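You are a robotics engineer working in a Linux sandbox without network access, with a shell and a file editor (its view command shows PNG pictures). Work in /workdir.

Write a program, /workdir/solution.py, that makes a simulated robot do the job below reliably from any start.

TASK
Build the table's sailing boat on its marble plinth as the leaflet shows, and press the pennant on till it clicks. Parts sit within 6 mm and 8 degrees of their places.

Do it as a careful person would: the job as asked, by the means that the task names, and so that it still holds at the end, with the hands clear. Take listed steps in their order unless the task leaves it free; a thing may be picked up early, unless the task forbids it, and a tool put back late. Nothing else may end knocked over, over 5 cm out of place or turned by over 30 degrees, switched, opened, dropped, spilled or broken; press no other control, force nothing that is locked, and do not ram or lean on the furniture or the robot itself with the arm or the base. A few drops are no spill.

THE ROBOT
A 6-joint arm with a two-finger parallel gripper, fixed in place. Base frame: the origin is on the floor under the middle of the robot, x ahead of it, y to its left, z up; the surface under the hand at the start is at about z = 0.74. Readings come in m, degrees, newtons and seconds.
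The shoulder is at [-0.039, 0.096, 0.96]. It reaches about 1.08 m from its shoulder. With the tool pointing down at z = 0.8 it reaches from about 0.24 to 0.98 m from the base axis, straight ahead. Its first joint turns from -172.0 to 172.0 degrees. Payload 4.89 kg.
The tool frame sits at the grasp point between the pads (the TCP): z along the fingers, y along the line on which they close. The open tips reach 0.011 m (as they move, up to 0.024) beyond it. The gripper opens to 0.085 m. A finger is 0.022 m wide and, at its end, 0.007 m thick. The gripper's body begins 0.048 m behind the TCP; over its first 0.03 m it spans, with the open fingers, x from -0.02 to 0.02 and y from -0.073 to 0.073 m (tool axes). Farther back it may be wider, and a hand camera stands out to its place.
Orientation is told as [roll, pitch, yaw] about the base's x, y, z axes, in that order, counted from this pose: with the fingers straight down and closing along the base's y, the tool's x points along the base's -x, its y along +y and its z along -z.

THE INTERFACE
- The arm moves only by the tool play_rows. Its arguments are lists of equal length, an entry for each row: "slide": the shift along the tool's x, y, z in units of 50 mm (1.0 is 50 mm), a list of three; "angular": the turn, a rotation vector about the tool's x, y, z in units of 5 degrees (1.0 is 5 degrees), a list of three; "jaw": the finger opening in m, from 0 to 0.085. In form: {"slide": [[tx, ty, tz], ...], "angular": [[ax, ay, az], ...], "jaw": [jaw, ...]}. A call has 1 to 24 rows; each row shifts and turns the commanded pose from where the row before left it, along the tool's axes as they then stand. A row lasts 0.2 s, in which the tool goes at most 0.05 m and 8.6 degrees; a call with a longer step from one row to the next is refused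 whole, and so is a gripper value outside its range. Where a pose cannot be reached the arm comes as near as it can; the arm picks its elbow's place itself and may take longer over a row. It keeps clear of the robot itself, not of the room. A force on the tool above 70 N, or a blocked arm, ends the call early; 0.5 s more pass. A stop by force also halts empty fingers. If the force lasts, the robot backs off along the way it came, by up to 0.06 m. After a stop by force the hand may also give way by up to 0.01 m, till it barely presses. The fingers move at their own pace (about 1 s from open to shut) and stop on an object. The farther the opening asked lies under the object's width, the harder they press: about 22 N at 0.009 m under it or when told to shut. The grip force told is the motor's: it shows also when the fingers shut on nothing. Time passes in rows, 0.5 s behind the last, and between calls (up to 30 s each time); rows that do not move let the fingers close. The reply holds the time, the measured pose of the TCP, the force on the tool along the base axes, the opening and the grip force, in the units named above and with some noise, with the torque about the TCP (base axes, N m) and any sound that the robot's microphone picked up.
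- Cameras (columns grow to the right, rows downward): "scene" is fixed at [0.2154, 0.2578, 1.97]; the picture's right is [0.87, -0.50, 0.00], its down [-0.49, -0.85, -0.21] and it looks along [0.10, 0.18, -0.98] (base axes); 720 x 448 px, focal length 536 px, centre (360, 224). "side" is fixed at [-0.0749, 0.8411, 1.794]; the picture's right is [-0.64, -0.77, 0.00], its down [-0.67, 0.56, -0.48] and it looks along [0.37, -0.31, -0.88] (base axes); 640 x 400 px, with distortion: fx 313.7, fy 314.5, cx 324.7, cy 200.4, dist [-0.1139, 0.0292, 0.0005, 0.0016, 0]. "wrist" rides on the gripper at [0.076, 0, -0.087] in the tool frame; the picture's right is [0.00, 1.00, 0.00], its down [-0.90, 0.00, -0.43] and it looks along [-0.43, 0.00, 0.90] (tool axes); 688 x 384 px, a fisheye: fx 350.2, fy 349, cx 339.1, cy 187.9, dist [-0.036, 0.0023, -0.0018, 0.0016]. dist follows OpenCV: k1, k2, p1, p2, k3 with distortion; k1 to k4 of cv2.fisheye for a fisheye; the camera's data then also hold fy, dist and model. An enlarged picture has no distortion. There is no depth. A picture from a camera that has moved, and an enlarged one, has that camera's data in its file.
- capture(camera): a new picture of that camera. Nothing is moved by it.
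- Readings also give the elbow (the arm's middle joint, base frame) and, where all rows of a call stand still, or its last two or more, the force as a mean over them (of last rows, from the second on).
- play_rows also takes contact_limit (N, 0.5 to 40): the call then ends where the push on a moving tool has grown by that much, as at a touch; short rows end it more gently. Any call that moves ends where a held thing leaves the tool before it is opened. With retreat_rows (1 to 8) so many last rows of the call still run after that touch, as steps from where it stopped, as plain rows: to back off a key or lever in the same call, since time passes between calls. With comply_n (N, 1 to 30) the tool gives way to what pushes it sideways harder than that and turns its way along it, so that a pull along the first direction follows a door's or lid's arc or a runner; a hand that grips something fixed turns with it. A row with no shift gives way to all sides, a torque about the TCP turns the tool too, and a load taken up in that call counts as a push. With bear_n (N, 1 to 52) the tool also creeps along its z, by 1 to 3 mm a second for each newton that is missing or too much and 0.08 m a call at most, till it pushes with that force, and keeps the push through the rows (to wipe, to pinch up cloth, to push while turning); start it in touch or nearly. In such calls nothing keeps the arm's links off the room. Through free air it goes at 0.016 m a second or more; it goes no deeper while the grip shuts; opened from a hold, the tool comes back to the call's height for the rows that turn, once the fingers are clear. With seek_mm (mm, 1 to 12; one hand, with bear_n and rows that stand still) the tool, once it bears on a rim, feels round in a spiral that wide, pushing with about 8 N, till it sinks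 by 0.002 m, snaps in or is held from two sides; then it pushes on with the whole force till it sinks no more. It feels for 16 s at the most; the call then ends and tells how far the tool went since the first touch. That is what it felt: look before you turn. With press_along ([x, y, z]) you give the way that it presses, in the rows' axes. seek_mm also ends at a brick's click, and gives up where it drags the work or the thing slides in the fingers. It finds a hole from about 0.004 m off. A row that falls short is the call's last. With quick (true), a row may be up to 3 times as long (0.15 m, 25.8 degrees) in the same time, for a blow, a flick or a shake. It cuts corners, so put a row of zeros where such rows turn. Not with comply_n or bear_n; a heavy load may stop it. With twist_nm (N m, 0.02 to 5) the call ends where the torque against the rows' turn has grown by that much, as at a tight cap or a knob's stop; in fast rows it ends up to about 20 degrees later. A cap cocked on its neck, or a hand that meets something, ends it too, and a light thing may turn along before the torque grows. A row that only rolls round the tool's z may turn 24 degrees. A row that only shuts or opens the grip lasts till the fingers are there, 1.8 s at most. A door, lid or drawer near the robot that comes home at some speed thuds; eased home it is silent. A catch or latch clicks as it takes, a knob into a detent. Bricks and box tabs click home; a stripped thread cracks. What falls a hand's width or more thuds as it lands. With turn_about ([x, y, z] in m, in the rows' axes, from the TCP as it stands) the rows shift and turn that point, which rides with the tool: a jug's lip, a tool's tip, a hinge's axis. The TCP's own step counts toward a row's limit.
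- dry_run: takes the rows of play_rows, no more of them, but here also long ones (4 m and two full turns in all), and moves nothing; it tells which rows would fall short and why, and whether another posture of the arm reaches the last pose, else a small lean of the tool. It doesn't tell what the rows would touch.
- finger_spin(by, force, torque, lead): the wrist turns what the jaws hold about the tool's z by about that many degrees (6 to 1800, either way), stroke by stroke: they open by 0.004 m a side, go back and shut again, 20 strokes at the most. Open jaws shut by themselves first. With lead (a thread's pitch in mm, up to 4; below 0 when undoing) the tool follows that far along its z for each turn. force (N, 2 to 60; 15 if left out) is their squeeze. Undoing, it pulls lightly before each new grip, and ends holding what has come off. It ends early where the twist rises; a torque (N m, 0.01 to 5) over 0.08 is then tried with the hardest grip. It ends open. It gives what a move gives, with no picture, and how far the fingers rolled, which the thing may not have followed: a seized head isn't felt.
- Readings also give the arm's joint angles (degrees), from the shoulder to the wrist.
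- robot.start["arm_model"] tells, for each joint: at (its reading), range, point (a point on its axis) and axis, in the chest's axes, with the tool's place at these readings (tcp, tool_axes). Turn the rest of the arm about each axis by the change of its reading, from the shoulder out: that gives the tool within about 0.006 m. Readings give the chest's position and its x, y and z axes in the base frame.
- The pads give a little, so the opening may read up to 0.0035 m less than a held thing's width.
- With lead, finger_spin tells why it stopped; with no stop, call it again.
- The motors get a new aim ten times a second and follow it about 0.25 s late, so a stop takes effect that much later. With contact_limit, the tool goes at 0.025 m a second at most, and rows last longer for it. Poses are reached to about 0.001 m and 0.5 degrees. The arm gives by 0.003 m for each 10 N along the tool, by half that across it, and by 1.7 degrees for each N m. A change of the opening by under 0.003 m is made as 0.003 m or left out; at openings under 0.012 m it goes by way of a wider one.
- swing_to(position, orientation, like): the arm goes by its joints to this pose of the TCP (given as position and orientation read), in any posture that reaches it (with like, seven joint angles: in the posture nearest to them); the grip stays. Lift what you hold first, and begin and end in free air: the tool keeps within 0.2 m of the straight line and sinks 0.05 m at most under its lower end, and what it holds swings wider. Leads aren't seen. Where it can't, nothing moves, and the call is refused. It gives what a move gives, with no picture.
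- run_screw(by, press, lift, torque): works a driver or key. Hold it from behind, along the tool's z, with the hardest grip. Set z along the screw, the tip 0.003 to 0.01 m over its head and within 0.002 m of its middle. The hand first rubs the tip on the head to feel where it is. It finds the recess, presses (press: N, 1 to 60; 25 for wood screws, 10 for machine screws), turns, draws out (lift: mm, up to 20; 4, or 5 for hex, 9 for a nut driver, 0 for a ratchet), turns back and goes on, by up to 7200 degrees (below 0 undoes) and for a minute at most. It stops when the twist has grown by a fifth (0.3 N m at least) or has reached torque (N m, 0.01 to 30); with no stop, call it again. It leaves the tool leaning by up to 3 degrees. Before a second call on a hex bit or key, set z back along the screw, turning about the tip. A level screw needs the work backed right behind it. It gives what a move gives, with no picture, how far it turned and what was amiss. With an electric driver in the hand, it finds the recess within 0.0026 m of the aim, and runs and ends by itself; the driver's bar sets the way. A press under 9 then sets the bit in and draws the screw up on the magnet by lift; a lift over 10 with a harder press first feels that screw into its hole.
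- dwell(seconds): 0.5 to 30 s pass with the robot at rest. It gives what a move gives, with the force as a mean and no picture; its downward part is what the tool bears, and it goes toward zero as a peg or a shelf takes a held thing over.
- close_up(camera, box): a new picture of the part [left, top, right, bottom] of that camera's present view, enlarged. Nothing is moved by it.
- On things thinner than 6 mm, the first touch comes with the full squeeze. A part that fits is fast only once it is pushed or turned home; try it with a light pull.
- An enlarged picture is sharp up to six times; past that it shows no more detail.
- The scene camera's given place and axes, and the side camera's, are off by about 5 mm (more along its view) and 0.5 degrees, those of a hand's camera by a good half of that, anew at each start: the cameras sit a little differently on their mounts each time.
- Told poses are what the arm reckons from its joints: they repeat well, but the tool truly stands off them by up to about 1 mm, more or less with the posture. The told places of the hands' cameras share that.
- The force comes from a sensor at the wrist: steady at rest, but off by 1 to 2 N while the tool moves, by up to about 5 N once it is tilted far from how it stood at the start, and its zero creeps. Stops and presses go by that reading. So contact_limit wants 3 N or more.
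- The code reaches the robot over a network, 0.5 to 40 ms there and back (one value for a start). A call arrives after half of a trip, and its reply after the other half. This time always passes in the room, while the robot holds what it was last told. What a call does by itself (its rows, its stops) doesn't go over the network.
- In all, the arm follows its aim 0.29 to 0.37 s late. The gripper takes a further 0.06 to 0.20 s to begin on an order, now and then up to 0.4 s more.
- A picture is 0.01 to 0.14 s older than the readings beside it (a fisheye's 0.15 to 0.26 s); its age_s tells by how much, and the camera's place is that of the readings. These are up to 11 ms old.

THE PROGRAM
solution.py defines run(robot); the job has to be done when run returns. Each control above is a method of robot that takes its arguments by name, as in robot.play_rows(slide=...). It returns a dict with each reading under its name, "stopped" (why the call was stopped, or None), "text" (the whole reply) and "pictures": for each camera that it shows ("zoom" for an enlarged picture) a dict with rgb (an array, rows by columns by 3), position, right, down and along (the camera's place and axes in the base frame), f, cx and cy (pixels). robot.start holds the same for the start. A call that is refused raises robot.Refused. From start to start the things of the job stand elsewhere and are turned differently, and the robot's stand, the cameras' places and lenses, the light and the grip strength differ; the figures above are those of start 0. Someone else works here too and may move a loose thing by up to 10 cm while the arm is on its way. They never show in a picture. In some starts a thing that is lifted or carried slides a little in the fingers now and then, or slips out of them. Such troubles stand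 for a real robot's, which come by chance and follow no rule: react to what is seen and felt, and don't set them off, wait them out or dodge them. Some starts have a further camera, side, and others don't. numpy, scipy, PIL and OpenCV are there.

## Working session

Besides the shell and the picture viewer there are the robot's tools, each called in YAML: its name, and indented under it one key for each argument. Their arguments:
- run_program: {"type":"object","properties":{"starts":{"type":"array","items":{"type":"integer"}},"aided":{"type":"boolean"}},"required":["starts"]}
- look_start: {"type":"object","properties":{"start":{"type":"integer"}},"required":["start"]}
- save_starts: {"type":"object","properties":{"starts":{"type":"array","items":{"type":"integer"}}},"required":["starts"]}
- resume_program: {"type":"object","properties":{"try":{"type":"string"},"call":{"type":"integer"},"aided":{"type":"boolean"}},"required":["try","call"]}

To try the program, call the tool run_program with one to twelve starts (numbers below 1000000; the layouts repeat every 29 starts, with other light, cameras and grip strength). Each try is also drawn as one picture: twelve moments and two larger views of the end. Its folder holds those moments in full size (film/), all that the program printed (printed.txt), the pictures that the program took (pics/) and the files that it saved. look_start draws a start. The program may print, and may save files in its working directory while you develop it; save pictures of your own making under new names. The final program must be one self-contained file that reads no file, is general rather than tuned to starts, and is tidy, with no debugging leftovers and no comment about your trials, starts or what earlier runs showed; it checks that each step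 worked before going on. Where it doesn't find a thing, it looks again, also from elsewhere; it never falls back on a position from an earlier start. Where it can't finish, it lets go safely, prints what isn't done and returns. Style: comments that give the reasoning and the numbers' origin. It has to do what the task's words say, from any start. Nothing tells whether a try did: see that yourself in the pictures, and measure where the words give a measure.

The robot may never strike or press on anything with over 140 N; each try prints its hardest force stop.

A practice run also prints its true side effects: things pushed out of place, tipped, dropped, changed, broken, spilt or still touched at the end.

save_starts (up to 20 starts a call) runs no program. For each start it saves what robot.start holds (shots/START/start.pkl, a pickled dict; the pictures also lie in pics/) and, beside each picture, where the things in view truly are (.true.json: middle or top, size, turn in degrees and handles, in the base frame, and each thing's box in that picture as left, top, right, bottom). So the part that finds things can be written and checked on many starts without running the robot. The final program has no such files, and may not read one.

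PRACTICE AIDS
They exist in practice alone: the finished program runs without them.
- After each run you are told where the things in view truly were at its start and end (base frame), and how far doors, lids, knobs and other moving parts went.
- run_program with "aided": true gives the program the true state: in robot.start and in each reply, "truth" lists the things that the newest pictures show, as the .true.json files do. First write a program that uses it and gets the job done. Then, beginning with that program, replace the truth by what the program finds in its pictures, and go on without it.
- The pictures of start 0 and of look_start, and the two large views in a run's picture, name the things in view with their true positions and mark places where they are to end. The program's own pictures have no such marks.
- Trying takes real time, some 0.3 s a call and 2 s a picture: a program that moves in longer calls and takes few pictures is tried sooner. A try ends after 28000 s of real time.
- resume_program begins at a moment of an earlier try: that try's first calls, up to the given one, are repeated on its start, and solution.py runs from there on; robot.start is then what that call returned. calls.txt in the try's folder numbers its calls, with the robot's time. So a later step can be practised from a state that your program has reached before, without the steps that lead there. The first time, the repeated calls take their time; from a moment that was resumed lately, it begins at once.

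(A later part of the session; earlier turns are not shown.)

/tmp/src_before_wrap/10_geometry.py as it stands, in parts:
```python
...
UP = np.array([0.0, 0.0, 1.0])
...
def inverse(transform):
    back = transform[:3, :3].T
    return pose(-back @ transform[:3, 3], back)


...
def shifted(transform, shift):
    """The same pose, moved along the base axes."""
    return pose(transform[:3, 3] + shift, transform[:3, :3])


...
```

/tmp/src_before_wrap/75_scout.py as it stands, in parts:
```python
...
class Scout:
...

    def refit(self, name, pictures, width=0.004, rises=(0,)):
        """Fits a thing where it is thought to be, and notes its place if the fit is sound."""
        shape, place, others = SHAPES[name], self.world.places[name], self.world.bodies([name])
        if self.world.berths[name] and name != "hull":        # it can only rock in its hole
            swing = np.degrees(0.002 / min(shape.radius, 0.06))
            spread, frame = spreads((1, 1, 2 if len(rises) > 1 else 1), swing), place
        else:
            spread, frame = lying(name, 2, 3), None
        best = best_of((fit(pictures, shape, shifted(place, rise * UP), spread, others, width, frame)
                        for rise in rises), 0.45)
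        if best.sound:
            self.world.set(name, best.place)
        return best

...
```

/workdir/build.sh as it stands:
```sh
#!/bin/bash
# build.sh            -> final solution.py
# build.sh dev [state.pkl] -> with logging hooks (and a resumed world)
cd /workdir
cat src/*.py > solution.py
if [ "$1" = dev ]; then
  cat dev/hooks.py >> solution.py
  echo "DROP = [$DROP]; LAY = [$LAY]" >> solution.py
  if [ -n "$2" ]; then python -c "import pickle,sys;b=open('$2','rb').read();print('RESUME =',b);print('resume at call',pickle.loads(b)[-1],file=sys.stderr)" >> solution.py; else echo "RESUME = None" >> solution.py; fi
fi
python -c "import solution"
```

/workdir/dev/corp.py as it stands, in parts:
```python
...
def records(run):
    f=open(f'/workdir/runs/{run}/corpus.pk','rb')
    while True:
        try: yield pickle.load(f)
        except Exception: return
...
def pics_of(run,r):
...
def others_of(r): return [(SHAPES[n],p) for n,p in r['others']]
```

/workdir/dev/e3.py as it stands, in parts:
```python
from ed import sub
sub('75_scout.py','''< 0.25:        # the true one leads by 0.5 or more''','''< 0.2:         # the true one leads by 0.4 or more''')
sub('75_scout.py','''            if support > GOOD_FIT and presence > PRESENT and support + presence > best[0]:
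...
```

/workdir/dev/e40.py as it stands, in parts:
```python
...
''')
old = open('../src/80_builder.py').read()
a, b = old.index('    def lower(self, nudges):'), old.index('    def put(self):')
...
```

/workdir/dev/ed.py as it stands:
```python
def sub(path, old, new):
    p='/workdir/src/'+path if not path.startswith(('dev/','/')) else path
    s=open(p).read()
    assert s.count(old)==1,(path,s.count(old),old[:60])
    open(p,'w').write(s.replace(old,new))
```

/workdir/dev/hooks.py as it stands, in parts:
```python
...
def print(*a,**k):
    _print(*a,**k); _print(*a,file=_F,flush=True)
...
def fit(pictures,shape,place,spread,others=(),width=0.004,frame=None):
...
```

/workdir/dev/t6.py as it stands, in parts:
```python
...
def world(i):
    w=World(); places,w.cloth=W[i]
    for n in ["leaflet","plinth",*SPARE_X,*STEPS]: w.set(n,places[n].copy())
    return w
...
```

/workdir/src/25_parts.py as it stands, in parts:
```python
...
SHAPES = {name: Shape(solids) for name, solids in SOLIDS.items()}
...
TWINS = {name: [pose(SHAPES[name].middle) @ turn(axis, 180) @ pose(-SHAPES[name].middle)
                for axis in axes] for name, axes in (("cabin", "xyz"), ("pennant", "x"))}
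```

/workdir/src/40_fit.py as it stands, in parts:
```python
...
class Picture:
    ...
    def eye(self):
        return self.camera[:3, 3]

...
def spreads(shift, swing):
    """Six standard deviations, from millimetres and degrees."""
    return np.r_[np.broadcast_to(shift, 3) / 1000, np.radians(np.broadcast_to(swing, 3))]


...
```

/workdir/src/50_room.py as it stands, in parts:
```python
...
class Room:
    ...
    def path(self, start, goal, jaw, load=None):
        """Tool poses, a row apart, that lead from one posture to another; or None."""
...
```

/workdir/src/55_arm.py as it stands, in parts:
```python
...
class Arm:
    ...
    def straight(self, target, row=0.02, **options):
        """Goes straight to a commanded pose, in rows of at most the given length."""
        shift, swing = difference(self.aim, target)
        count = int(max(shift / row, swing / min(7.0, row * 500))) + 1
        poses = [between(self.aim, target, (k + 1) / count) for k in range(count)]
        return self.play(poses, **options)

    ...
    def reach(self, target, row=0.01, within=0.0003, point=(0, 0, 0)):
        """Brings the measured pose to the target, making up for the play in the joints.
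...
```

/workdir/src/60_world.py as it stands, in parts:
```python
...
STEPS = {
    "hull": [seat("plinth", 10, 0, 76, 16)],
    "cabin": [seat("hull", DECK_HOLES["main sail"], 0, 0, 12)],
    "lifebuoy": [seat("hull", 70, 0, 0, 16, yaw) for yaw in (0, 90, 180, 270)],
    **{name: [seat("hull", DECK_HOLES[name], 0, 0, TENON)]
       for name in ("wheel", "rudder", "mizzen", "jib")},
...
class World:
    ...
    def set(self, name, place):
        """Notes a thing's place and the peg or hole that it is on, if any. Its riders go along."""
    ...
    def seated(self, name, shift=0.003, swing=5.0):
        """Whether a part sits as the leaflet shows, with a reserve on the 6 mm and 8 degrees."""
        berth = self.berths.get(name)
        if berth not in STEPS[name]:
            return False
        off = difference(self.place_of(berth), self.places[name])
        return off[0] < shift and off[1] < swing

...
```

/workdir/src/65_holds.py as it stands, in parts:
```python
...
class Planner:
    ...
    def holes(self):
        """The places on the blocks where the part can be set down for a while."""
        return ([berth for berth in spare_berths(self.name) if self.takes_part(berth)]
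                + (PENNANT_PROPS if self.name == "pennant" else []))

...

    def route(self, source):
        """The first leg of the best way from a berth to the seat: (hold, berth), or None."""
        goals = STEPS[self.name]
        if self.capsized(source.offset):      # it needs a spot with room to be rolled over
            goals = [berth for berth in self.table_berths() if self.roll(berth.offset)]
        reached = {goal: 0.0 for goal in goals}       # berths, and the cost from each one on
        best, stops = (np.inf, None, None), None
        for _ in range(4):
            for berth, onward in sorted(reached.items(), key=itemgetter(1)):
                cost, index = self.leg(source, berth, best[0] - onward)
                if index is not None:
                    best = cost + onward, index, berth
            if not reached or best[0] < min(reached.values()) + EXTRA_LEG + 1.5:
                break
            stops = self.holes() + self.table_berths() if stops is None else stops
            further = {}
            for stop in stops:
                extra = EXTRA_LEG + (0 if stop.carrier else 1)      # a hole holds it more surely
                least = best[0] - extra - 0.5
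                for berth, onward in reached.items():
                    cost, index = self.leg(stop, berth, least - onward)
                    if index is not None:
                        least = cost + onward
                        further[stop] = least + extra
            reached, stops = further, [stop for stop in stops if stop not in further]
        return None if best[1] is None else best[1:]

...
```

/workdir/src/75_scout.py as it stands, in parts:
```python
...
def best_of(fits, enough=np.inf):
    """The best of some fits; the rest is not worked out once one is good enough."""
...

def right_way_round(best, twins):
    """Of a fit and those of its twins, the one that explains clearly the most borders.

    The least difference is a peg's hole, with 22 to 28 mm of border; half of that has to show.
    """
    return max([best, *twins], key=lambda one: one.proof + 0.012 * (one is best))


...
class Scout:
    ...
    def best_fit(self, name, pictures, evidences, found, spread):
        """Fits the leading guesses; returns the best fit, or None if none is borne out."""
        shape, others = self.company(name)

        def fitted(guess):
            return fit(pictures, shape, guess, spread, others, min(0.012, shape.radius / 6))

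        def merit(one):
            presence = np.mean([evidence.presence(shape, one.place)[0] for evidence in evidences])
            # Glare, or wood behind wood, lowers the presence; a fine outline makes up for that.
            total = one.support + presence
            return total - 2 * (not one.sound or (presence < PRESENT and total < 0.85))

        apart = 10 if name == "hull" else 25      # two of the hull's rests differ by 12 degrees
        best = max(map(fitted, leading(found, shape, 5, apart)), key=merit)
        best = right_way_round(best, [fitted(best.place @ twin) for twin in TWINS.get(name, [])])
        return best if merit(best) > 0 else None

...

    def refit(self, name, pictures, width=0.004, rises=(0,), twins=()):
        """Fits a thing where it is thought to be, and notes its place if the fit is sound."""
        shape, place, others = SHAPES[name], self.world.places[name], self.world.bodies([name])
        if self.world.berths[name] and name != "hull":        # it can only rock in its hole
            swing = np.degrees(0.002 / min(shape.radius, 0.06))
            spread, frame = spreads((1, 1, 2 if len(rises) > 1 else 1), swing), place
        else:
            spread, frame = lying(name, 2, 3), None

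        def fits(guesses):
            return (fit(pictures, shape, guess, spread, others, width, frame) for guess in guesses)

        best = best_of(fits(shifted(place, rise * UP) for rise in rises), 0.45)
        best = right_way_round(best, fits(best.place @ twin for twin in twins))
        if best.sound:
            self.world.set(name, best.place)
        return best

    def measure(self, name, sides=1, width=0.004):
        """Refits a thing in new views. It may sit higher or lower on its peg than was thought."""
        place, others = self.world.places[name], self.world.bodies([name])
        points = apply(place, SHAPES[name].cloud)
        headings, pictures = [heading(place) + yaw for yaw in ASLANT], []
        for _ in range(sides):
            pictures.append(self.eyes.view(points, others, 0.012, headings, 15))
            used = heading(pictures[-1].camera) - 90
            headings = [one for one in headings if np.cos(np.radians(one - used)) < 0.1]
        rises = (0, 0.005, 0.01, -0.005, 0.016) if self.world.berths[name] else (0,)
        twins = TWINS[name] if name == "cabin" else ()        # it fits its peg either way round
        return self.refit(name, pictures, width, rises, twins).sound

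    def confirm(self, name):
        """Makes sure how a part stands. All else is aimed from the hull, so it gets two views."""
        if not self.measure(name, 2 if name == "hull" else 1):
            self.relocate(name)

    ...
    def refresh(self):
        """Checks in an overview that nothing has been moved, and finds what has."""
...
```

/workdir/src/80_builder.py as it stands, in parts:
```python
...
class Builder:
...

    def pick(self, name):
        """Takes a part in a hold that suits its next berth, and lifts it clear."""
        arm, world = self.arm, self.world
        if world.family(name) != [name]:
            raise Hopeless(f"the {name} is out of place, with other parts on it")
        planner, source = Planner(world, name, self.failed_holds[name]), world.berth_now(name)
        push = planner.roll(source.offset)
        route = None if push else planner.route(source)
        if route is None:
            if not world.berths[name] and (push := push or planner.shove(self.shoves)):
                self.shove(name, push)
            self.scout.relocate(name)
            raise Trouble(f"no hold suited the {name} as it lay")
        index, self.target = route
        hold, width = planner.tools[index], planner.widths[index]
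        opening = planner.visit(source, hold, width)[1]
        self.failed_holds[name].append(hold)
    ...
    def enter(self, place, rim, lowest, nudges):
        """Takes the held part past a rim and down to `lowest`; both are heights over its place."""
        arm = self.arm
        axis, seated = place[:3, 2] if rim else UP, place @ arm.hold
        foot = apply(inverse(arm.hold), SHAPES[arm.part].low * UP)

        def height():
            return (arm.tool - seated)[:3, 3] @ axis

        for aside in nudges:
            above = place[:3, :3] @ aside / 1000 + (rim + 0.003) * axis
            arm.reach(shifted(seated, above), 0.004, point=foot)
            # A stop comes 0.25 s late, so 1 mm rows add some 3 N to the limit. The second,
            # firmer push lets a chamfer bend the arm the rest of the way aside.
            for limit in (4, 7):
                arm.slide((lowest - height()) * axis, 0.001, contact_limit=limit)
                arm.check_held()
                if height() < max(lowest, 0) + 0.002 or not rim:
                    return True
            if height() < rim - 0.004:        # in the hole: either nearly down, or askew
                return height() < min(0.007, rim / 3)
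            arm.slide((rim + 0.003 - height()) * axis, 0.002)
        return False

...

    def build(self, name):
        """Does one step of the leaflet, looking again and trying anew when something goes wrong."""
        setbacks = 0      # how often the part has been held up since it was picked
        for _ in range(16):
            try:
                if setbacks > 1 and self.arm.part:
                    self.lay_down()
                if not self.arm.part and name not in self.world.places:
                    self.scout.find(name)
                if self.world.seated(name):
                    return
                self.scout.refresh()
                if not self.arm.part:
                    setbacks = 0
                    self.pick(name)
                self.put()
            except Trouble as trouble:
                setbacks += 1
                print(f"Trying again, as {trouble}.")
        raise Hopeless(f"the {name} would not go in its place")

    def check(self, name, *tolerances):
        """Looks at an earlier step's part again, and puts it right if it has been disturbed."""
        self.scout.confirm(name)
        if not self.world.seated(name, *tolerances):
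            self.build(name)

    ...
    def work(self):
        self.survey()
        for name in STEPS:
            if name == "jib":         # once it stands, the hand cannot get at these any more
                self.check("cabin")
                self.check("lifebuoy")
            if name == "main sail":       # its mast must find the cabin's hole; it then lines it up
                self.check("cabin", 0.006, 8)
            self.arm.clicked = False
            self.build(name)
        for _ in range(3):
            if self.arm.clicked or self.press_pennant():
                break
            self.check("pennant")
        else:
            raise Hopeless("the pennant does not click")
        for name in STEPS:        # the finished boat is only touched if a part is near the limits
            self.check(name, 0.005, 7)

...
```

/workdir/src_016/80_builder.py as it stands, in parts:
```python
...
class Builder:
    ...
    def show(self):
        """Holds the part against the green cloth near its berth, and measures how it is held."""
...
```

View /tmp/m.png

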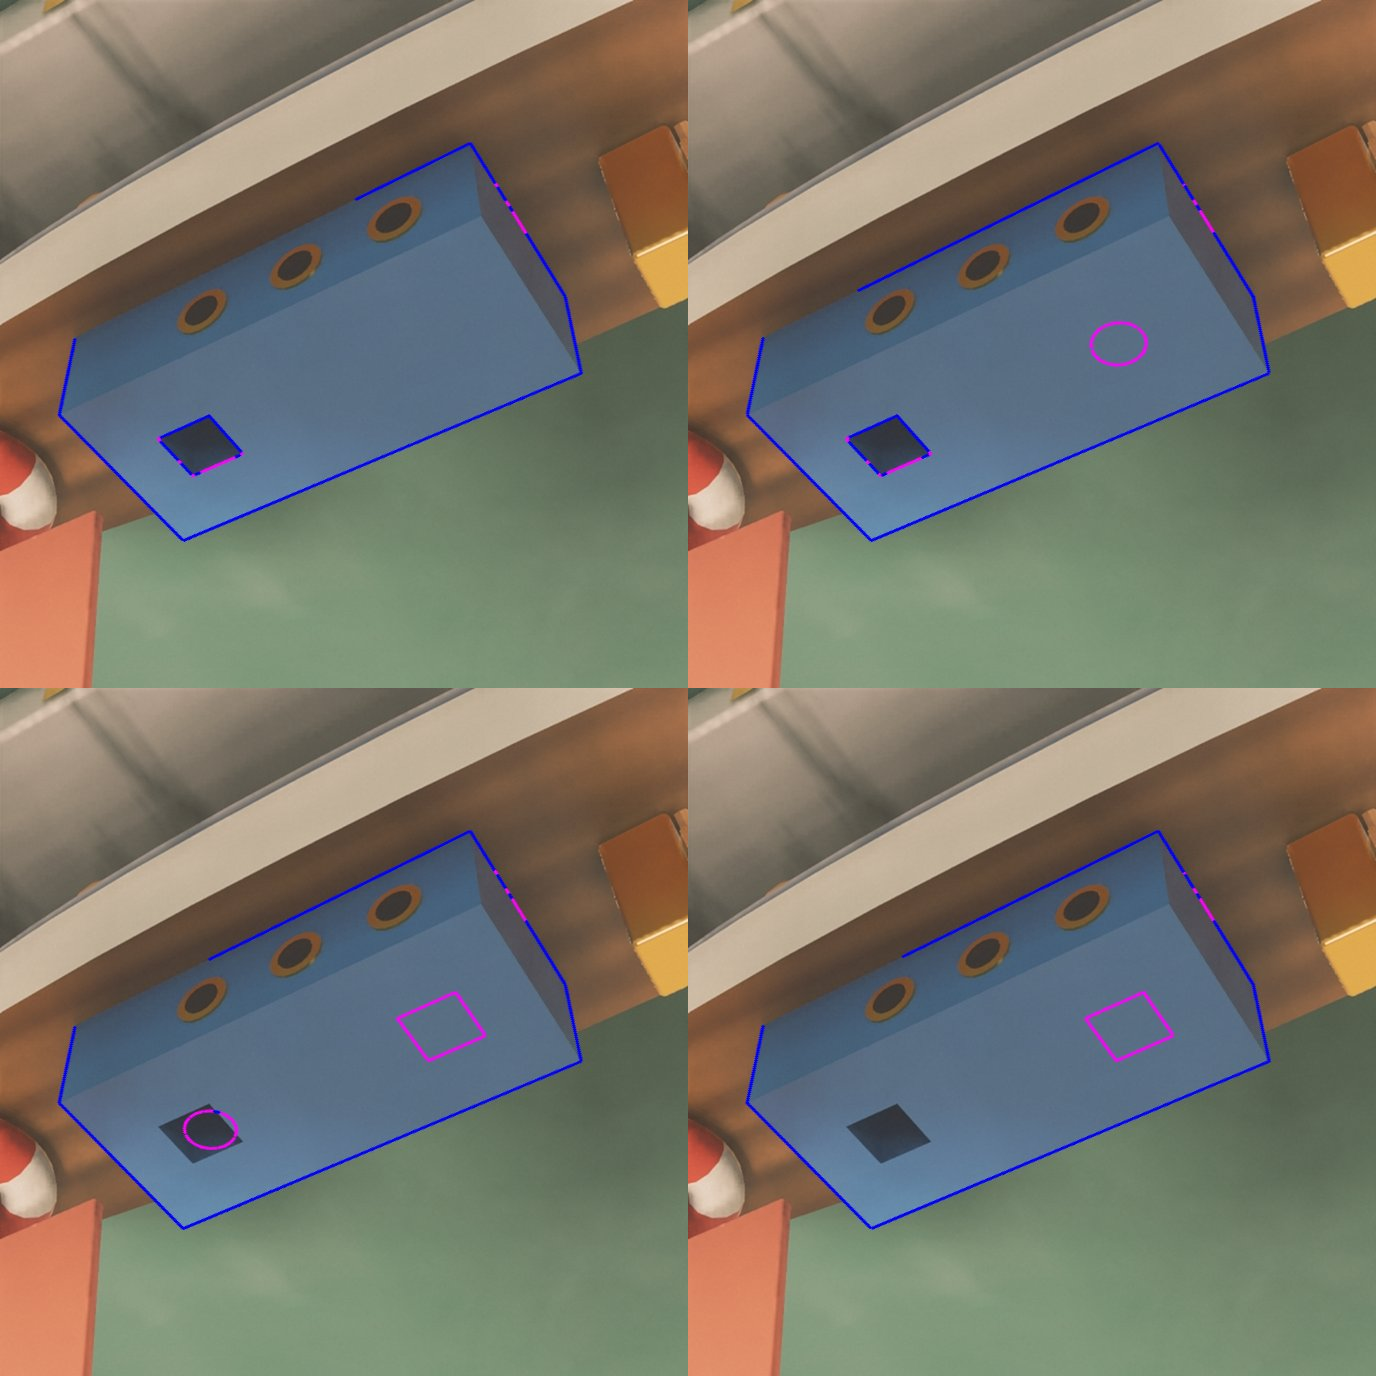

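```bash
cd /workdir; rm -rf src_bak_049; cp -r src src_bak_049; cd dev; cat > /tmp/e1.py <<'E'
from ed import sub
sub('75_scout.py', '''def right_way_round(best, twins):
    """Of a fit and those of its twins, the one that explains clearly the most borders.

    The least difference is a peg's hole, with 22 to 28 mm of border; half of that has to show.
    """
    return max([best, *twins], key=lambda one: one.proof + 0.012 * (one is best))
''', '''def right_way_round(name, place, pictures, others):
    """Of a fitted place and its twins, the one that explains clearly the most borders.

    The least difference is a peg's hole, with 22 to 28 mm of border; half of that has to show.
    The cabin's twins are not moved at all, so that nothing but their holes can differ.
    """
    spread, width = (spreads(1e-6, 1e-6), 0.0006) if name == "cabin" else (spreads(3, 8), 0.004)
    fits = [fit(pictures, SHAPES[name], place @ twin, spread, others, width)
            for twin in (np.eye(4), *TWINS[name])]
    return max(fits, key=lambda one: one.proof + 0.012 * (one is fits[0]))
''')
sub('75_scout.py', '''        best = right_way_round(best, [fitted(best.place @ twin) for twin in TWINS.get(name, [])])
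''', '''        if name in TWINS:
            best = right_way_round(name, best.place, pictures, others)
''')
sub('75_scout.py', '''width=0.004, rises=(0,), twins=()):''', '''width=0.004, rises=(0,)):''')
sub('75_scout.py', '''
        def fits(guesses):
            return (fit(pictures, shape, guess, spread, others, width, frame) for guess in guesses)

        best = best_of(fits(shifted(place, rise * UP) for rise in rises), 0.45)
        best = right_way_round(best, fits(best.place @ twin for twin in twins))
''', '''        best = best_of((fit(pictures, shape, shifted(place, rise * UP), spread, others, width, frame)
                        for rise in rises), 0.45)
''')
sub('75_scout.py', '''        twins = TWINS[name] if name == "cabin" else ()        # it fits its peg either way round
        return self.refit(name, pictures, width, rises, twins).sound
''', '''        best = self.refit(name, pictures, width, rises)
        if best.sound and name == "cabin":        # it fits its peg either way round
            self.world.set(name, right_way_round(name, best.place, pictures, others).place)
        return best.sound
''')
sub('65_holds.py', '''    def route(self, source):
        """The first leg of the best way from a berth to the seat: (hold, berth), or None."""
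        goals = STEPS[self.name]
''', '''    def route(self, source, goals):
        """The first leg of the best way from a berth to any goal: (hold, berth), or None."""
''')
sub('80_builder.py', '''    def pick(self, name):
''', '''    def pick(self, name, aboard):
''')
sub('80_builder.py', '''        route = None if push else planner.route(source)
''', '''        route = None if push else planner.route(source, STEPS[name] if aboard else planner.holes())
''')
sub('80_builder.py', '''    def build(self, name):
        """Does one step of the leaflet, looking again and trying anew when something goes wrong."""
''', '''    def build(self, name, aboard=True):
        """Does or undoes a step of the leaflet, looking again and trying anew after a mishap."""
''')
sub('80_builder.py', '''                if self.world.seated(name):
                    return
                self.scout.refresh()
                if not self.arm.part:
                    setbacks = 0
                    self.pick(name)
''', '''                if not self.arm.part and self.world.seated(name) == aboard:
                    return
                self.scout.refresh()
                if not self.arm.part:
                    setbacks = 0
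                    if aboard:
                        self.prepare(name)
                    self.pick(name, aboard)
''')
sub('80_builder.py', '''    def check(self, name, *tolerances):
''', '''    def prepare(self, name):
        """Makes sure of the earlier parts that a step shuts in, or that it depends on."""
        if name == "jib":         # once it stands, the hand cannot get at these any more
            self.check("cabin")
            self.check("lifebuoy")
        if name == "main sail":       # its mast must find the cabin's hole; it then lines it up
            self.scout.confirm("cabin")
            if not self.world.seated("cabin", 0.006, 8):      # doing the jib anew sees to that
                self.build("jib", aboard=False)
                self.build("jib")

    def check(self, name, *tolerances):
''')
sub('80_builder.py', '''            if name == "jib":         # once it stands, the hand cannot get at these any more
                self.check("cabin")
                self.check("lifebuoy")
            if name == "main sail":       # its mast must find the cabin's hole; it then lines it up
                self.check("cabin", 0.006, 8)
            self.arm.clicked = False
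''', '''            self.arm.clicked = False
''')
sub('80_builder.py', '''            above = place[:3, :3] @ aside / 1000 + (rim + 0.003) * axis
            arm.reach(shifted(seated, above), 0.004, point=foot)
''', '''            above = shifted(seated, place[:3, :3] @ aside / 1000 + (rim + 0.003) * axis)
            if arm.straight(above, 0.002, contact_limit=5):       # it has slid down in the fingers
                return not rim
            arm.reach(above, 0.004, point=foot)
''')
E
PYTHONPATH=.:$PYTHONPATH python /tmp/e1.py; cd ..; ./build.sh; awk 'length>100{print FILENAME": "FNR}' src/*.py; sed -n '/def lower/,/def put/p' src/80_builder.py; cat dev/lib.py | head -20
```

```text
src/75_scout.py: 164
    def lower(self, nudges):
        """Lowers the part by feel. Returns whether it is down; if not, it is drawn out again."""
        arm, berth = self.arm, self.target
        place = self.world.place_of(berth)
        spare = Planner(self.world, arm.part).tip_height(berth, arm.hold, arm.width)
        # It goes a little past its place, to be sure of touching; 2 N on the stern rock the hull.
        lowest = max(-0.002 if berth.carrier else -0.004, 0.0007 - spare)
        stages = [(place, berth.entry, lowest)]
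        if berth in STEPS["main sail"]:       # the cabin's hole may lie 2 mm off the deck's
            cabin, deck = pose(self.world.places["cabin"][:3, 3], place[:3, :3]), TENON / 1000
            stages = [(cabin, berth.entry, deck + 0.004), (place, deck, lowest)]
        self.carry_to(self.hover_pose())
        if all(self.enter(*stage, nudges) for stage in stages):
            return True
        height = (arm.tool - place @ arm.hold)[:3, 3] @ place[:3, 2]
        arm.slide((berth.entry + HOVER - height) * place[:3, 2], 0.002)
        return False

    def enter(self, place, rim, lowest, nudges):
        """Takes the held part past a rim and down to `lowest`; both are heights over its place."""
        arm = self.arm
        axis, seated = place[:3, 2] if rim else UP, place @ arm.hold
        foot = apply(inverse(arm.hold), SHAPES[arm.part].low * UP)

        def height():
            return (arm.tool - seated)[:3, 3] @ axis

        for aside in nudges:
            above = shifted(seated, place[:3, :3] @ aside / 1000 + (rim + 0.003) * axis)
            if arm.straight(above, 0.002, contact_limit=5):       # it has slid down in the fingers
                return not rim
            arm.reach(above, 0.004, point=foot)
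            # A stop comes 0.25 s late, so 1 mm rows add some 3 N to the limit. The second,
            # firmer push lets a chamfer bend the arm the rest of the way aside.
            for limit in (4, 7):
                arm.slide((lowest - height()) * axis, 0.001, contact_limit=limit)
                arm.check_held()
                if height() < max(lowest, 0) + 0.002 or not rim:
                    return True
            if height() < rim - 0.004:        # in the hole: either nearly down, or askew
                return height() < min(0.007, rim / 3)
            arm.slide((rim + 0.003 - height()) * axis, 0.002)
        return False

    def put(self):
import sys,pickle,json,time,os,glob
sys.path[:0]=['/workdir','/workdir/dev']
for _f in sorted(glob.glob('/workdir/src/*.py')): exec(compile(open(_f).read(),_f,'exec'))
from mont import mont
np.set_printoptions(precision=3,suppress=True,linewidth=200)
def overlay(pic,bodies,only=None,r=8,im=None,col=(255,0,255)):
    im=np.ascontiguousarray(pic.rgb.astype(np.uint8)) if im is None else im
    for k,(sh,pl) in enumerate(bodies):
        if only is not None and k not in only: continue
        o=Outline(pic,sh,pl,bodies[:k]+bodies[k+1:]+pic.hand)
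        for p in o.pixels: cv2.circle(im,tuple(np.round(p*8).astype(int)),r,col,-1,cv2.LINE_AA,3)
    return im
NAMES={'boat hull':'hull','blue cabin':'cabin','red lifebuoy':'lifebuoy','steering wheel':'wheel','boat rudder':'rudder','blue mizzen sail':'mizzen','orange jib sail':'jib','white main sail':'main sail','red pennant':'pennant','sail block':'sail block','fittings block':'fittings block','marble plinth':'plinth','leaflet':'leaflet'}
def truth(i):
    th={}
    for f in glob.glob(f'/workdir/shots/{i}/pics/*.true.json'):
        for x in json.load(open(f))['things']: th[NAMES.get(x['name'],x['name'])]=x
    return th
def start(i): return pickle.load(open(f'/workdir/shots/{i}/start.pkl','rb'))
from PIL import Image as _Image
```

```bash
cd /workdir/dev; cat > /tmp/e1.py <<'E'
from ed import sub
sub('75_scout.py', '''        best = best_of((fit(pictures, shape, shifted(place, rise * UP), spread, others, width, frame)
                        for rise in rises), 0.45)
''', '''        guesses = [shifted(place, rise * UP) for rise in rises]
        best = best_of((fit(pictures, shape, guess, spread, others, width, frame)
                        for guess in guesses), 0.45)
''')
E
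PYTHONPATH=.:$PYTHONPATH python /tmp/e1.py
cat > /tmp/t3.py <<'E'
from corp import *
import sys
for run in sorted(os.listdir('/workdir/runs')):
    if run[:3] not in sys.argv[1:] or not os.path.exists(f'/workdir/runs/{run}/corpus.pk'): continue
    R=list(records(run)); out=[]
    for k,r in enumerate(R):
        n=r['name']
        if n not in TWINS: continue
        m=len(TWINS[n]); nx=R[k+1:k+1+m]
        # r is the first twin fit if the following ones start from the other twins of one place
        base=r['place']@inverse(TWINS[n][0])
        prev=[p for p in R[max(0,k-8):k] if p['name']==n and np.allclose(p['new'],base,atol=1e-7)]
        if not prev or not ('measure' in r['stack'] or 'best_fit' in r['stack']): continue
        pics=pics_of(run,r); oth=others_of(r)
        p=prev[-1]
        old=[fit(pics,SHAPES[n],q['place'],q['spread'],oth,q['width'],q['frame']) for q in [p,*R[k:k+m]]]
        if old[0].support<.45 and max(o.support for o in old)<.45: continue
        spread, width = (spreads(1e-6, 1e-6), 0.0006) if n == "cabin" else (spreads(3, 8), 0.004)
        new=[fit(pics,SHAPES[n],base@t,spread,oth,width) for t in (np.eye(4),*TWINS[n])]
        f=lambda F:np.round([1000*(x.proof-F[0].proof) for x in F[1:]]).astype(int).tolist()
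        out.append(f"{'M' if 'best_fit' not in r['stack'] else 'I'}{n[0]}#{r['n']} {f(old)}>{f(new)}")
    print(run,' | '.join(out),flush=True)
E
time PYTHONPATH=.:$PYTHONPATH python /tmp/t3.py 049 042
```

```text
042_start100 Ic#46 [-26, -96, -75]>[-27, -96, -76] | Mc#76 [-24, -74, -52]>[-24, -74, -52] | Mc#104 [-24, -83, -59]>[-24, -83, -60] | Mc#113 [-24, -76, -54]>[-25, -75, -54] | Mc#130 [-25, -57, -52]>[-24, -56, -51]
042_start101 Ic#56 [-25, -92, -68]>[-25, -92, -68] | Mc#106 [-25, -73, -51]>[-25, -73, -51] | Mc#129 [-24, -82, -59]>[-24, -84, -60] | Mc#138 [-24, -72, -50]>[-24, -73, -51] | Mc#158 [-24, -61, -54]>[-25, -61, -54]
042_start102 Ic#46 [-26, -85, -63]>[-25, -85, -63] | Mc#76 [-24, -91, -71]>[-25, -92, -71] | Mc#106 [-23, -84, -60]>[-23, -83, -60] | Mc#115 [-24, -69, -49]>[-25, -70, -49] | Mc#132 [-24, -63, -54]>[-24, -62, -55]
042_start103 Ic#46 [-24, -82, -63]>[-23, -80, -63] | Mc#76 [-25, -93, -73]>[-25, -93, -72] | Mc#103 [-24, -86, -63]>[-24, -87, -63] | Mc#112 [-25, -80, -59]>[-25, -80, -59] | Mc#129 [-25, -62, -50]>[-23, -58, -49]
042_start104 Ic#46 [-26, -100, -76]>[-26, -100, -76] | Mc#87 [-25, -78, -56]>[-25, -78, -56] | Mc#121 [-24, -85, -62]>[-24, -85, -61] | Mc#131 [-24, -77, -55]>[-24, -77, -55] | Mc#148 [-22, -60, -46]>[-23, -22, -13]
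042_start105 Ic#46 [-27, -93, -69]>[-27, -93, -70] | Mc#76 [-25, -75, -54]>[-25, -75, -54] | Mc#99 [-24, -83, -58]>[-23, -83, -59] | Mc#108 [-24, -81, -59]>[-24, -80, -59] | Mc#125 [-24, -60, -56]>[-24, -60, -56]
042_start106 Ic#46 [-27, -99, -74]>[-26, -99, -75] | Mc#76 [-23, -91, -71]>[-24, -91, -71] | Mc#101 [-23, -90, -67]>[-23, -89, -67] | Mc#110 [-25, -87, -67]>[-25, -87, -66] | Mc#128 [-95, -116, -123]>[-27, -58, -51]
042_start116 Ic#46 [-27, -84, -64]>[-27, -84, -64] | Mc#81 [-25, -84, -61]>[-25, -84, -61] | Mc#113 [-23, -84, -60]>[-23, -84, -61] | Mc#122 [-26, -83, -60]>[-25, -83, -60] | Mc#141 [-25, -67, -58]>[-25, -67, -59]
042_start117 Ic#46 [-29, -101, -77]>[-28, -103, -76]
042_start118 Ic#46 [-26, -95, -73]>[-27, -97, -74] | Mc#111 [-25, -85, -62]>[-25, -85, -61] | Mc#134 [-24, -84, -62]>[-24, -83, -61] | Mc#143 [-25, -91, -71]>[-25, -92, -72] | Mc#160 [-25, -62, -55]>[-24, -64, -56]
042_start98 Ic#46 [-26, -98, -72]>[-26, -98, -72] | Mc#82 [-24, -85, -63]>[-24, -85, -63] | Mc#108 [-24, -80, -58]>[-24, -80, -58] | Mc#121 [-24, -87, -66]>[-24, -87, -65] | Mc#141 [-23, -57, -50]>[-24, -58, -51]
042_start99 Ic#51 [-25, -86, -67]>[-26, -86, -68] | Mc#84 [-25, -73, -51]>[-25, -73, -51] | Mc#118 [-24, -78, -55]>[-24, -78, -55] | Mc#140 [-24, -76, -54]>[-25, -76, -54] | Mc#161 [-39, -69, -65]>[-26, -54, -50]
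049_start127 Ic#46 [-26, -102, -78]>[-27, -102, -78] | Mc#75 [-24, -85, -62]>[-25, -86, -62] | Mc#100 [-25, -84, -61]>[-24, -84, -61] | Mc#109 [-24, -80, -59]>[-25, -80, -59] | Mc#122 [-21, -51, -44]>[-22, -51, -44]
049_start128 Ic#46 [-26, -85, -61]>[-26, -84, -61] | Mc#72 [-24, -91, -70]>[-24, -91, -71] | Mc#105 [-23, -82, -58]>[-23, -81, -58] | Mc#120 [-25, -79, -57]>[-25, -79, -57] | Mc#133 [-26, -62, -56]>[-24, -36, -31]
049_start129 Ic#51 [-26, -84, -66]>[-25, -84, -65] | Mc#119 [-24, -79, -58]>[-24, -79, -58] | Mc#161 [-24, -85, -62]>[-24, -86, -62] | Mc#170 [-24, -81, -60]>[-24, -81, -60] | Mc#183 [-25, -55, -51]>[-25, -55, -51]
049_start130 Ic#56 [-25, -92, -71]>[-25, -93, -71] | Mc#82 [-25, -81, -61]>[-25, -81, -61] | Mc#109 [-25, -87, -64]>[-24, -88, -64] | Mc#118 [-24, -82, -60]>[-24, -82, -60] | Mc#131 [-24, -67, -58]>[-24, -67, -57]
049_start131 Ic#46 [-25, -90, -66]>[-26, -90, -66] | Mc#72 [-25, -92, -72]>[-25, -91, -72] | Mc#99 [-24, -86, -63]>[-24, -86, -62] | Mc#108 [-25, -76, -55]>[-25, -76, -55] | Mc#121 [-14, -31, -25]>[-25, -54, -47]
049_start132 Ic#46 [-27, -87, -62]>[-26, -86, -61] | Mc#72 [-24, -91, -71]>[-24, -92, -72] | Mc#95 [-24, -86, -63]>[-24, -86, -63] | Mc#104 [-25, -83, -61]>[-25, -83, -61] | Mc#117 [-17, -54, -47]>[-23, -58, -51]
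049_start133 Ic#46 [-25, -93, -69]>[-25, -93, -69] | Ic#94 [-24, -101, -75]>[-26, -103, -76] | Mc#101 [-25, -79, -57]>[-24, -78, -57] | Mc#136 [-25, -87, -64]>[-24, -87, -63] | Mc#145 [-25, -60, -46]>[-25, -45, -23] | Mc#158 [-38, -88, -75]>[-25, -60, -56]
049_start134 Ic#46 [-27, -99, -75]>[-27, -98, -74] | Mc#76 [-25, -70, -48]>[-25, -70, -48] | Mc#99 [-23, -79, -55]>[-24, -80, -55] | Mc#108 [-25, -73, -51]>[-25, -73, -51] | Mc#125 [-24, -51, -49]>[-24, -51, -48]
049_start135 Ic#46 [-26, -98, -73]>[-26, -98, -73] | Mc#76 [-24, -87, -63]>[-24, -86, -64] | Mc#101 [-25, -87, -65]>[-25, -88, -65] | Mc#110 [-25, -88, -66]>[-25, -88, -66] | Mc#123 [-21, -93, -91]>[-25, -66, -58]
049_start145 Ic#46 [-25, -85, -64]>[-27, -86, -66] | Ic#80 [-25, -98, -74]>[-26, -98, -75] | Mc#87 [-25, -72, -52]>[-25, -72, -52] | Mc#149 [-23, -77, -53]>[-23, -77, -52] | Mc#158 [-24, -79, -57]>[-24, -79, -57] | Mc#171 [-25, -60, -56]>[-24, -60, -55]
049_start146 Ic#46 [-26, -95, -74]>[-26, -96, -73] | Mc#72 [-24, -85, -61]>[-24, -85, -61] | Mc#163 [-24, -86, -62]>[-24, -87, -62] | Mc#172 [22, -44, -22]>[-25, -87, -65] | Ic#184 [-25, -98, -74]>[-25, -97, -74] | Ic#204 [-43, -161, -118]>[-47, -139, -95] | Ic#216 [1, 16, 10]>[1, 16, 10] | Ic#229 [0, 0, 21]>[0, 0, 0] | Ic#230 [0, 21, -22]>[0, 0, 0] | Ic#236 [90, 86, 92]>[9, 1, 1] | Ic#244 [-28, -105, -82]>[-27, -105, -82] | Ic#256 [1, 0, 0]>[1, 0, 1] | Ic#264 [2, 2, 1]>[0, -1, -1] | Ic#277 [-1, 0, 240]>[-1, 0, -1] | Ic#278 [1, 241, 170]>[1, 0, 1] | Ic#284 [-44, -163, -143]>[-44, -152, -129] | Ic#296 [-27, -95, -76]>[-27, -94, -76] | Ic#308 [-23, -89, -68]>[-24, -90, -68] | Ic#322 [0, -34, 52]>[0, 0, 0] | Ic#328 [-13, -17, -6]>[-18, -22, -13] | Ic#336 [-27, -105, -82]>[-26, -106, -82] | Ic#356 [-40, 100, 152]>[-39, 99, 151] | Mc#360 [-50, -197, -156]>[-52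, -196, -155] | Ic#372 [-28, -106, -82]>[-30, -108, -83] | Ic#384 [-27, -96, -75]>[-27, -96, -75] | Ic#396 [-29, -99, -76]>[-28, -97, -75] | Ic#408 [-30, -110, -82]>[-28, -106, -80] | Ic#420 [-27, -96, -74]>[-27, -96, -74]
049_start147 Ic#46 [-27, -88, -65]>[-27, -88, -65] | Mc#96 [-23, -78, -54]>[-23, -78, -53] | Mc#119 [-24, -78, -54]>[-23, -79, -54] | Mc#128 [-24, -70, -49]>[-24, -70, -49] | Mc#141 [-24, -66, -54]>[-24, -39, -29]
real	1m39.055s
user	3m3.043s
sys	0m0.414s
```

```bash
cd /workdir/dev; sed -i "s/if n not in TWINS: continue/if n!='pennant': continue/; s/print(run,' | '.join(out),flush=True)/out and print(run,' | '.join(out),flush=True)/" /tmp/t3.py; time PYTHONPATH=.:$PYTHONPATH timeout 400 python /tmp/t3.py 041 040 039 038 037 036 035 034 033 032 031 030; cd ..; sed -n '583,588p' runs/049_start146/calls.txt | cut -c1-150; sed -n '562,567p' runs/049_start146/calls.txt | cut -c1-150; sed -n '573,577p' runs/049_start146/calls.txt | cut -c1-150
```

```text
583 960.0 s play_rows
584 961.0 s dwell
585 961.0 s close_up
586 962.1 s capture
587 971.0 s play_rows
588 973.0 s play_rows
562 915.1 s play_rows
563 917.0 s play_rows
564 918.0 s dwell
565 918.0 s close_up
566 920.9 s play_rows
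567 921.9 s dwell
573 939.9 s play_rows
574 940.7 s play_rows
575 942.8 s play_rows
576 945.2 s play_rows
577 948.7 s play_rows
real	0m0.744s
user	0m0.807s
sys	0m0.098s
```

```bash
cd /workdir; ls runs | tr '\n' ' ' | cut -c1-3000; echo; ls runs/*/corpus.pk | wc -l; grep -al "identify pennant" runs/*/log.txt runs/*/printed.txt 2>/dev/null
```

```text
002_start0 003_start0 004_start0 005_start0 006_start0 007_start0 008_start0 009_start0 010_start0 011_start0 012_start0 013_start0 014_start0 015_start0 016_start0 016_start1 017_start0 017_start1 018_start2 018_start3 018_start4 018_start5 019_start10 019_start3 019_start6 019_start7 019_start8 019_start9 020_start10 020_start11 020_start12 020_start13 020_start3 020_start9 021_start0 021_start1 021_start11 021_start14 021_start15 021_start3 022_start16 022_start17 022_start18 022_start19 023_start31 023_start34 023_start38 023_start43 024_start31 025_start31 026_start31 027_start43 028_start17 028_start29 028_start30 028_start32 028_start33 028_start35 028_start36 028_start37 028_start39 028_start40 028_start41 028_start42 029_start35 030_start30 030_start35 030_start44 030_start45 030_start46 030_start47 030_start48 030_start58 030_start59 030_start60 030_start61 030_start62 031_start30 032_start30 032_start58 033_start30 033_start58 034_start30 034_start63 034_start64 034_start65 034_start66 034_start67 035_start64 036_start64 037_start64 038_start58 039_start64 040_start68 040_start69 040_start70 040_start71 040_start72 040_start73 040_start74 040_start75 040_start76 040_start77 040_start87 040_start88 041_start69 041_start77 041_start89 041_start90 041_start91 041_start92 041_start93 041_start94 041_start95 041_start96 041_start97 041_start98 042_start100 042_start101 042_start102 042_start103 042_start104 042_start105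 042_start106 042_start116 042_start117 042_start118 042_start98 042_start99 043_start117 044_start117 045_start117 046_start119 046_start120 046_start121 046_start122 047_start123 047_start124 047_start125 047_start126 048_start123 048_start125 048_start126 049_start127 049_start128 049_start129 049_start130 049_start131 049_start132 049_start133 049_start134 049_start135 049_start145 049_start146 049_start147 

86
runs/023_start34/log.txt
runs/023_start38/log.txt
runs/034_start30/log.txt
runs/034_start63/log.txt
runs/034_start65/log.txt
runs/034_start66/log.txt
runs/034_start67/log.txt
runs/038_start58/log.txt
```

```bash
cd /workdir/dev; cat > /tmp/t4.py <<'E'
from corp import *
for run in '034_start30 034_start63 034_start65 034_start66 034_start67 038_start58'.split():
    seen=set()
    for r in records(run):
        if r['name']!='pennant' or 'identify' not in r['stack']: continue
        key=tuple(p['call'] for p in r['pics'])
        if key in seen: continue
        for p in r['pics']: p.setdefault('cloth',None)
        pics=pics_of(run,r); oth=others_of(r); sh=SHAPES['pennant']
        b=fit(pics,sh,r['place'],r['spread'],oth,r['width'],r['frame'])
        if b.support<.55: continue
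        seen.add(key)
        T=TWINS['pennant'][0]
        old=fit(pics,sh,b.place@T,r['spread'],oth,r['width'],r['frame'])
        new=[fit(pics,sh,b.place@t,spreads(3,8),oth,.004) for t in (np.eye(4),T)]
        print(run,r['n'],len(pics),'up',round(b.place[2,2],2),'q',round(b.support,2),round(old.support,2),'old',round(1000*(old.proof-b.proof)),'new',round(1000*(new[1].proof-new[0].proof)),[round(x.support,2) for x in new])
E
PYTHONPATH=.:$PYTHONPATH python /tmp/t4.py
```

```text
034_start30 207 1 up -1.0 q 0.67 0.84 old 37 new 31 [np.float64(0.67), np.float64(0.82)]
034_start63 178 1 up 1.0 q 0.81 0.63 old -42 new -32 [np.float64(0.81), np.float64(0.66)]
034_start65 146 1 up 1.0 q 0.77 0.64 old -27 new -31 [np.float64(0.79), np.float64(0.65)]
034_start66 157 1 up 1.0 q 0.71 0.54 old -34 new -38 [np.float64(0.72), np.float64(0.53)]
034_start66 162 2 up 1.0 q 0.78 0.48 old -150 new -170 [np.float64(0.78), np.float64(0.48)]
034_start67 143 1 up 1.0 q 0.83 0.68 old -31 new -28 [np.float64(0.83), np.float64(0.69)]
038_start58 20 1 up 0.01 q 0.8 0.63 old -75 new -70 [np.float64(0.79), np.float64(0.63)]
```

```bash
cd /workdir; ls runs/049_start146/state_*; ./build.sh dev runs/049_start146/state_jib.pkl
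```

```text
runs/049_start146/state_cabin.pkl
runs/049_start146/state_hull.pkl
runs/049_start146/state_jib.pkl
runs/049_start146/state_lifebuoy.pkl
runs/049_start146/state_mizzen.pkl
runs/049_start146/state_rudder.pkl
runs/049_start146/state_survey.pkl
runs/049_start146/state_wheel.pkl
resume at call 565
```

resume_program:
  try: "runs/049_start146"
  call: 575
  aided: true

```text
start 146: the program ran to its end; ended at 1068 s after 66 calls; force stops 0; side effects: none; picture: runs/050_start146/film.png
truly, at the start (base frame, m): boat hull middle [0.595, 0.483, 0.771], turned -43.0 degrees; blue cabin middle [0.818, 0.195, 0.75], turned -177.0 degrees; red lifebuoy middle [0.307, 0.844, 0.745], turned 47.0 degrees; steering wheel middle [0.354, 0.399, 0.748], turned 8.0 degrees; boat rudder middle [0.636, 0.54, 0.746], turned -39.0 degrees; blue mizzen sail middle [0.359, 0.635, 0.816], turned -32.0 degrees; orange jib sail middle [0.666, 0.212, 0.83], turned -53.0 degrees; white main sail middle [0.379, 0.706, 0.846], turned -32.0 degrees; red pennant middle [0.63, 0.143, 0.781], turned -53.0 degrees; fittings block middle [0.633, 0.198, 0.76], turned -53.0 degrees; marble plinth middle [0.499, 0.428, 0.763], turned -45.0 degrees
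truly, at the end (base frame, m): boat hull middle [0.506, 0.421, 0.801], turned -45.0 degrees; blue cabin middle [0.505, 0.434, 0.826], turned -19.0 degrees; red lifebuoy middle [0.556, 0.371, 0.822], turned -130.0 degrees; steering wheel middle [0.455, 0.471, 0.825], turned -45.0 degrees; boat rudder middle [0.389, 0.537, 0.81], turned -45.0 degrees; blue mizzen sail middle [0.414, 0.515, 0.861], turned -45.0 degrees; orange jib sail middle [0.216, 0.447, 0.743], turned -63.0 degrees; white main sail middle [0.379, 0.706, 0.846], turned -32.0 degrees; red pennant middle [0.63, 0.143, 0.781], turned -53.0 degrees
Not done, as 'NoneType' object has no attribute 'carrier'. Not in place: cabin, jib, main sail, pennant.
```

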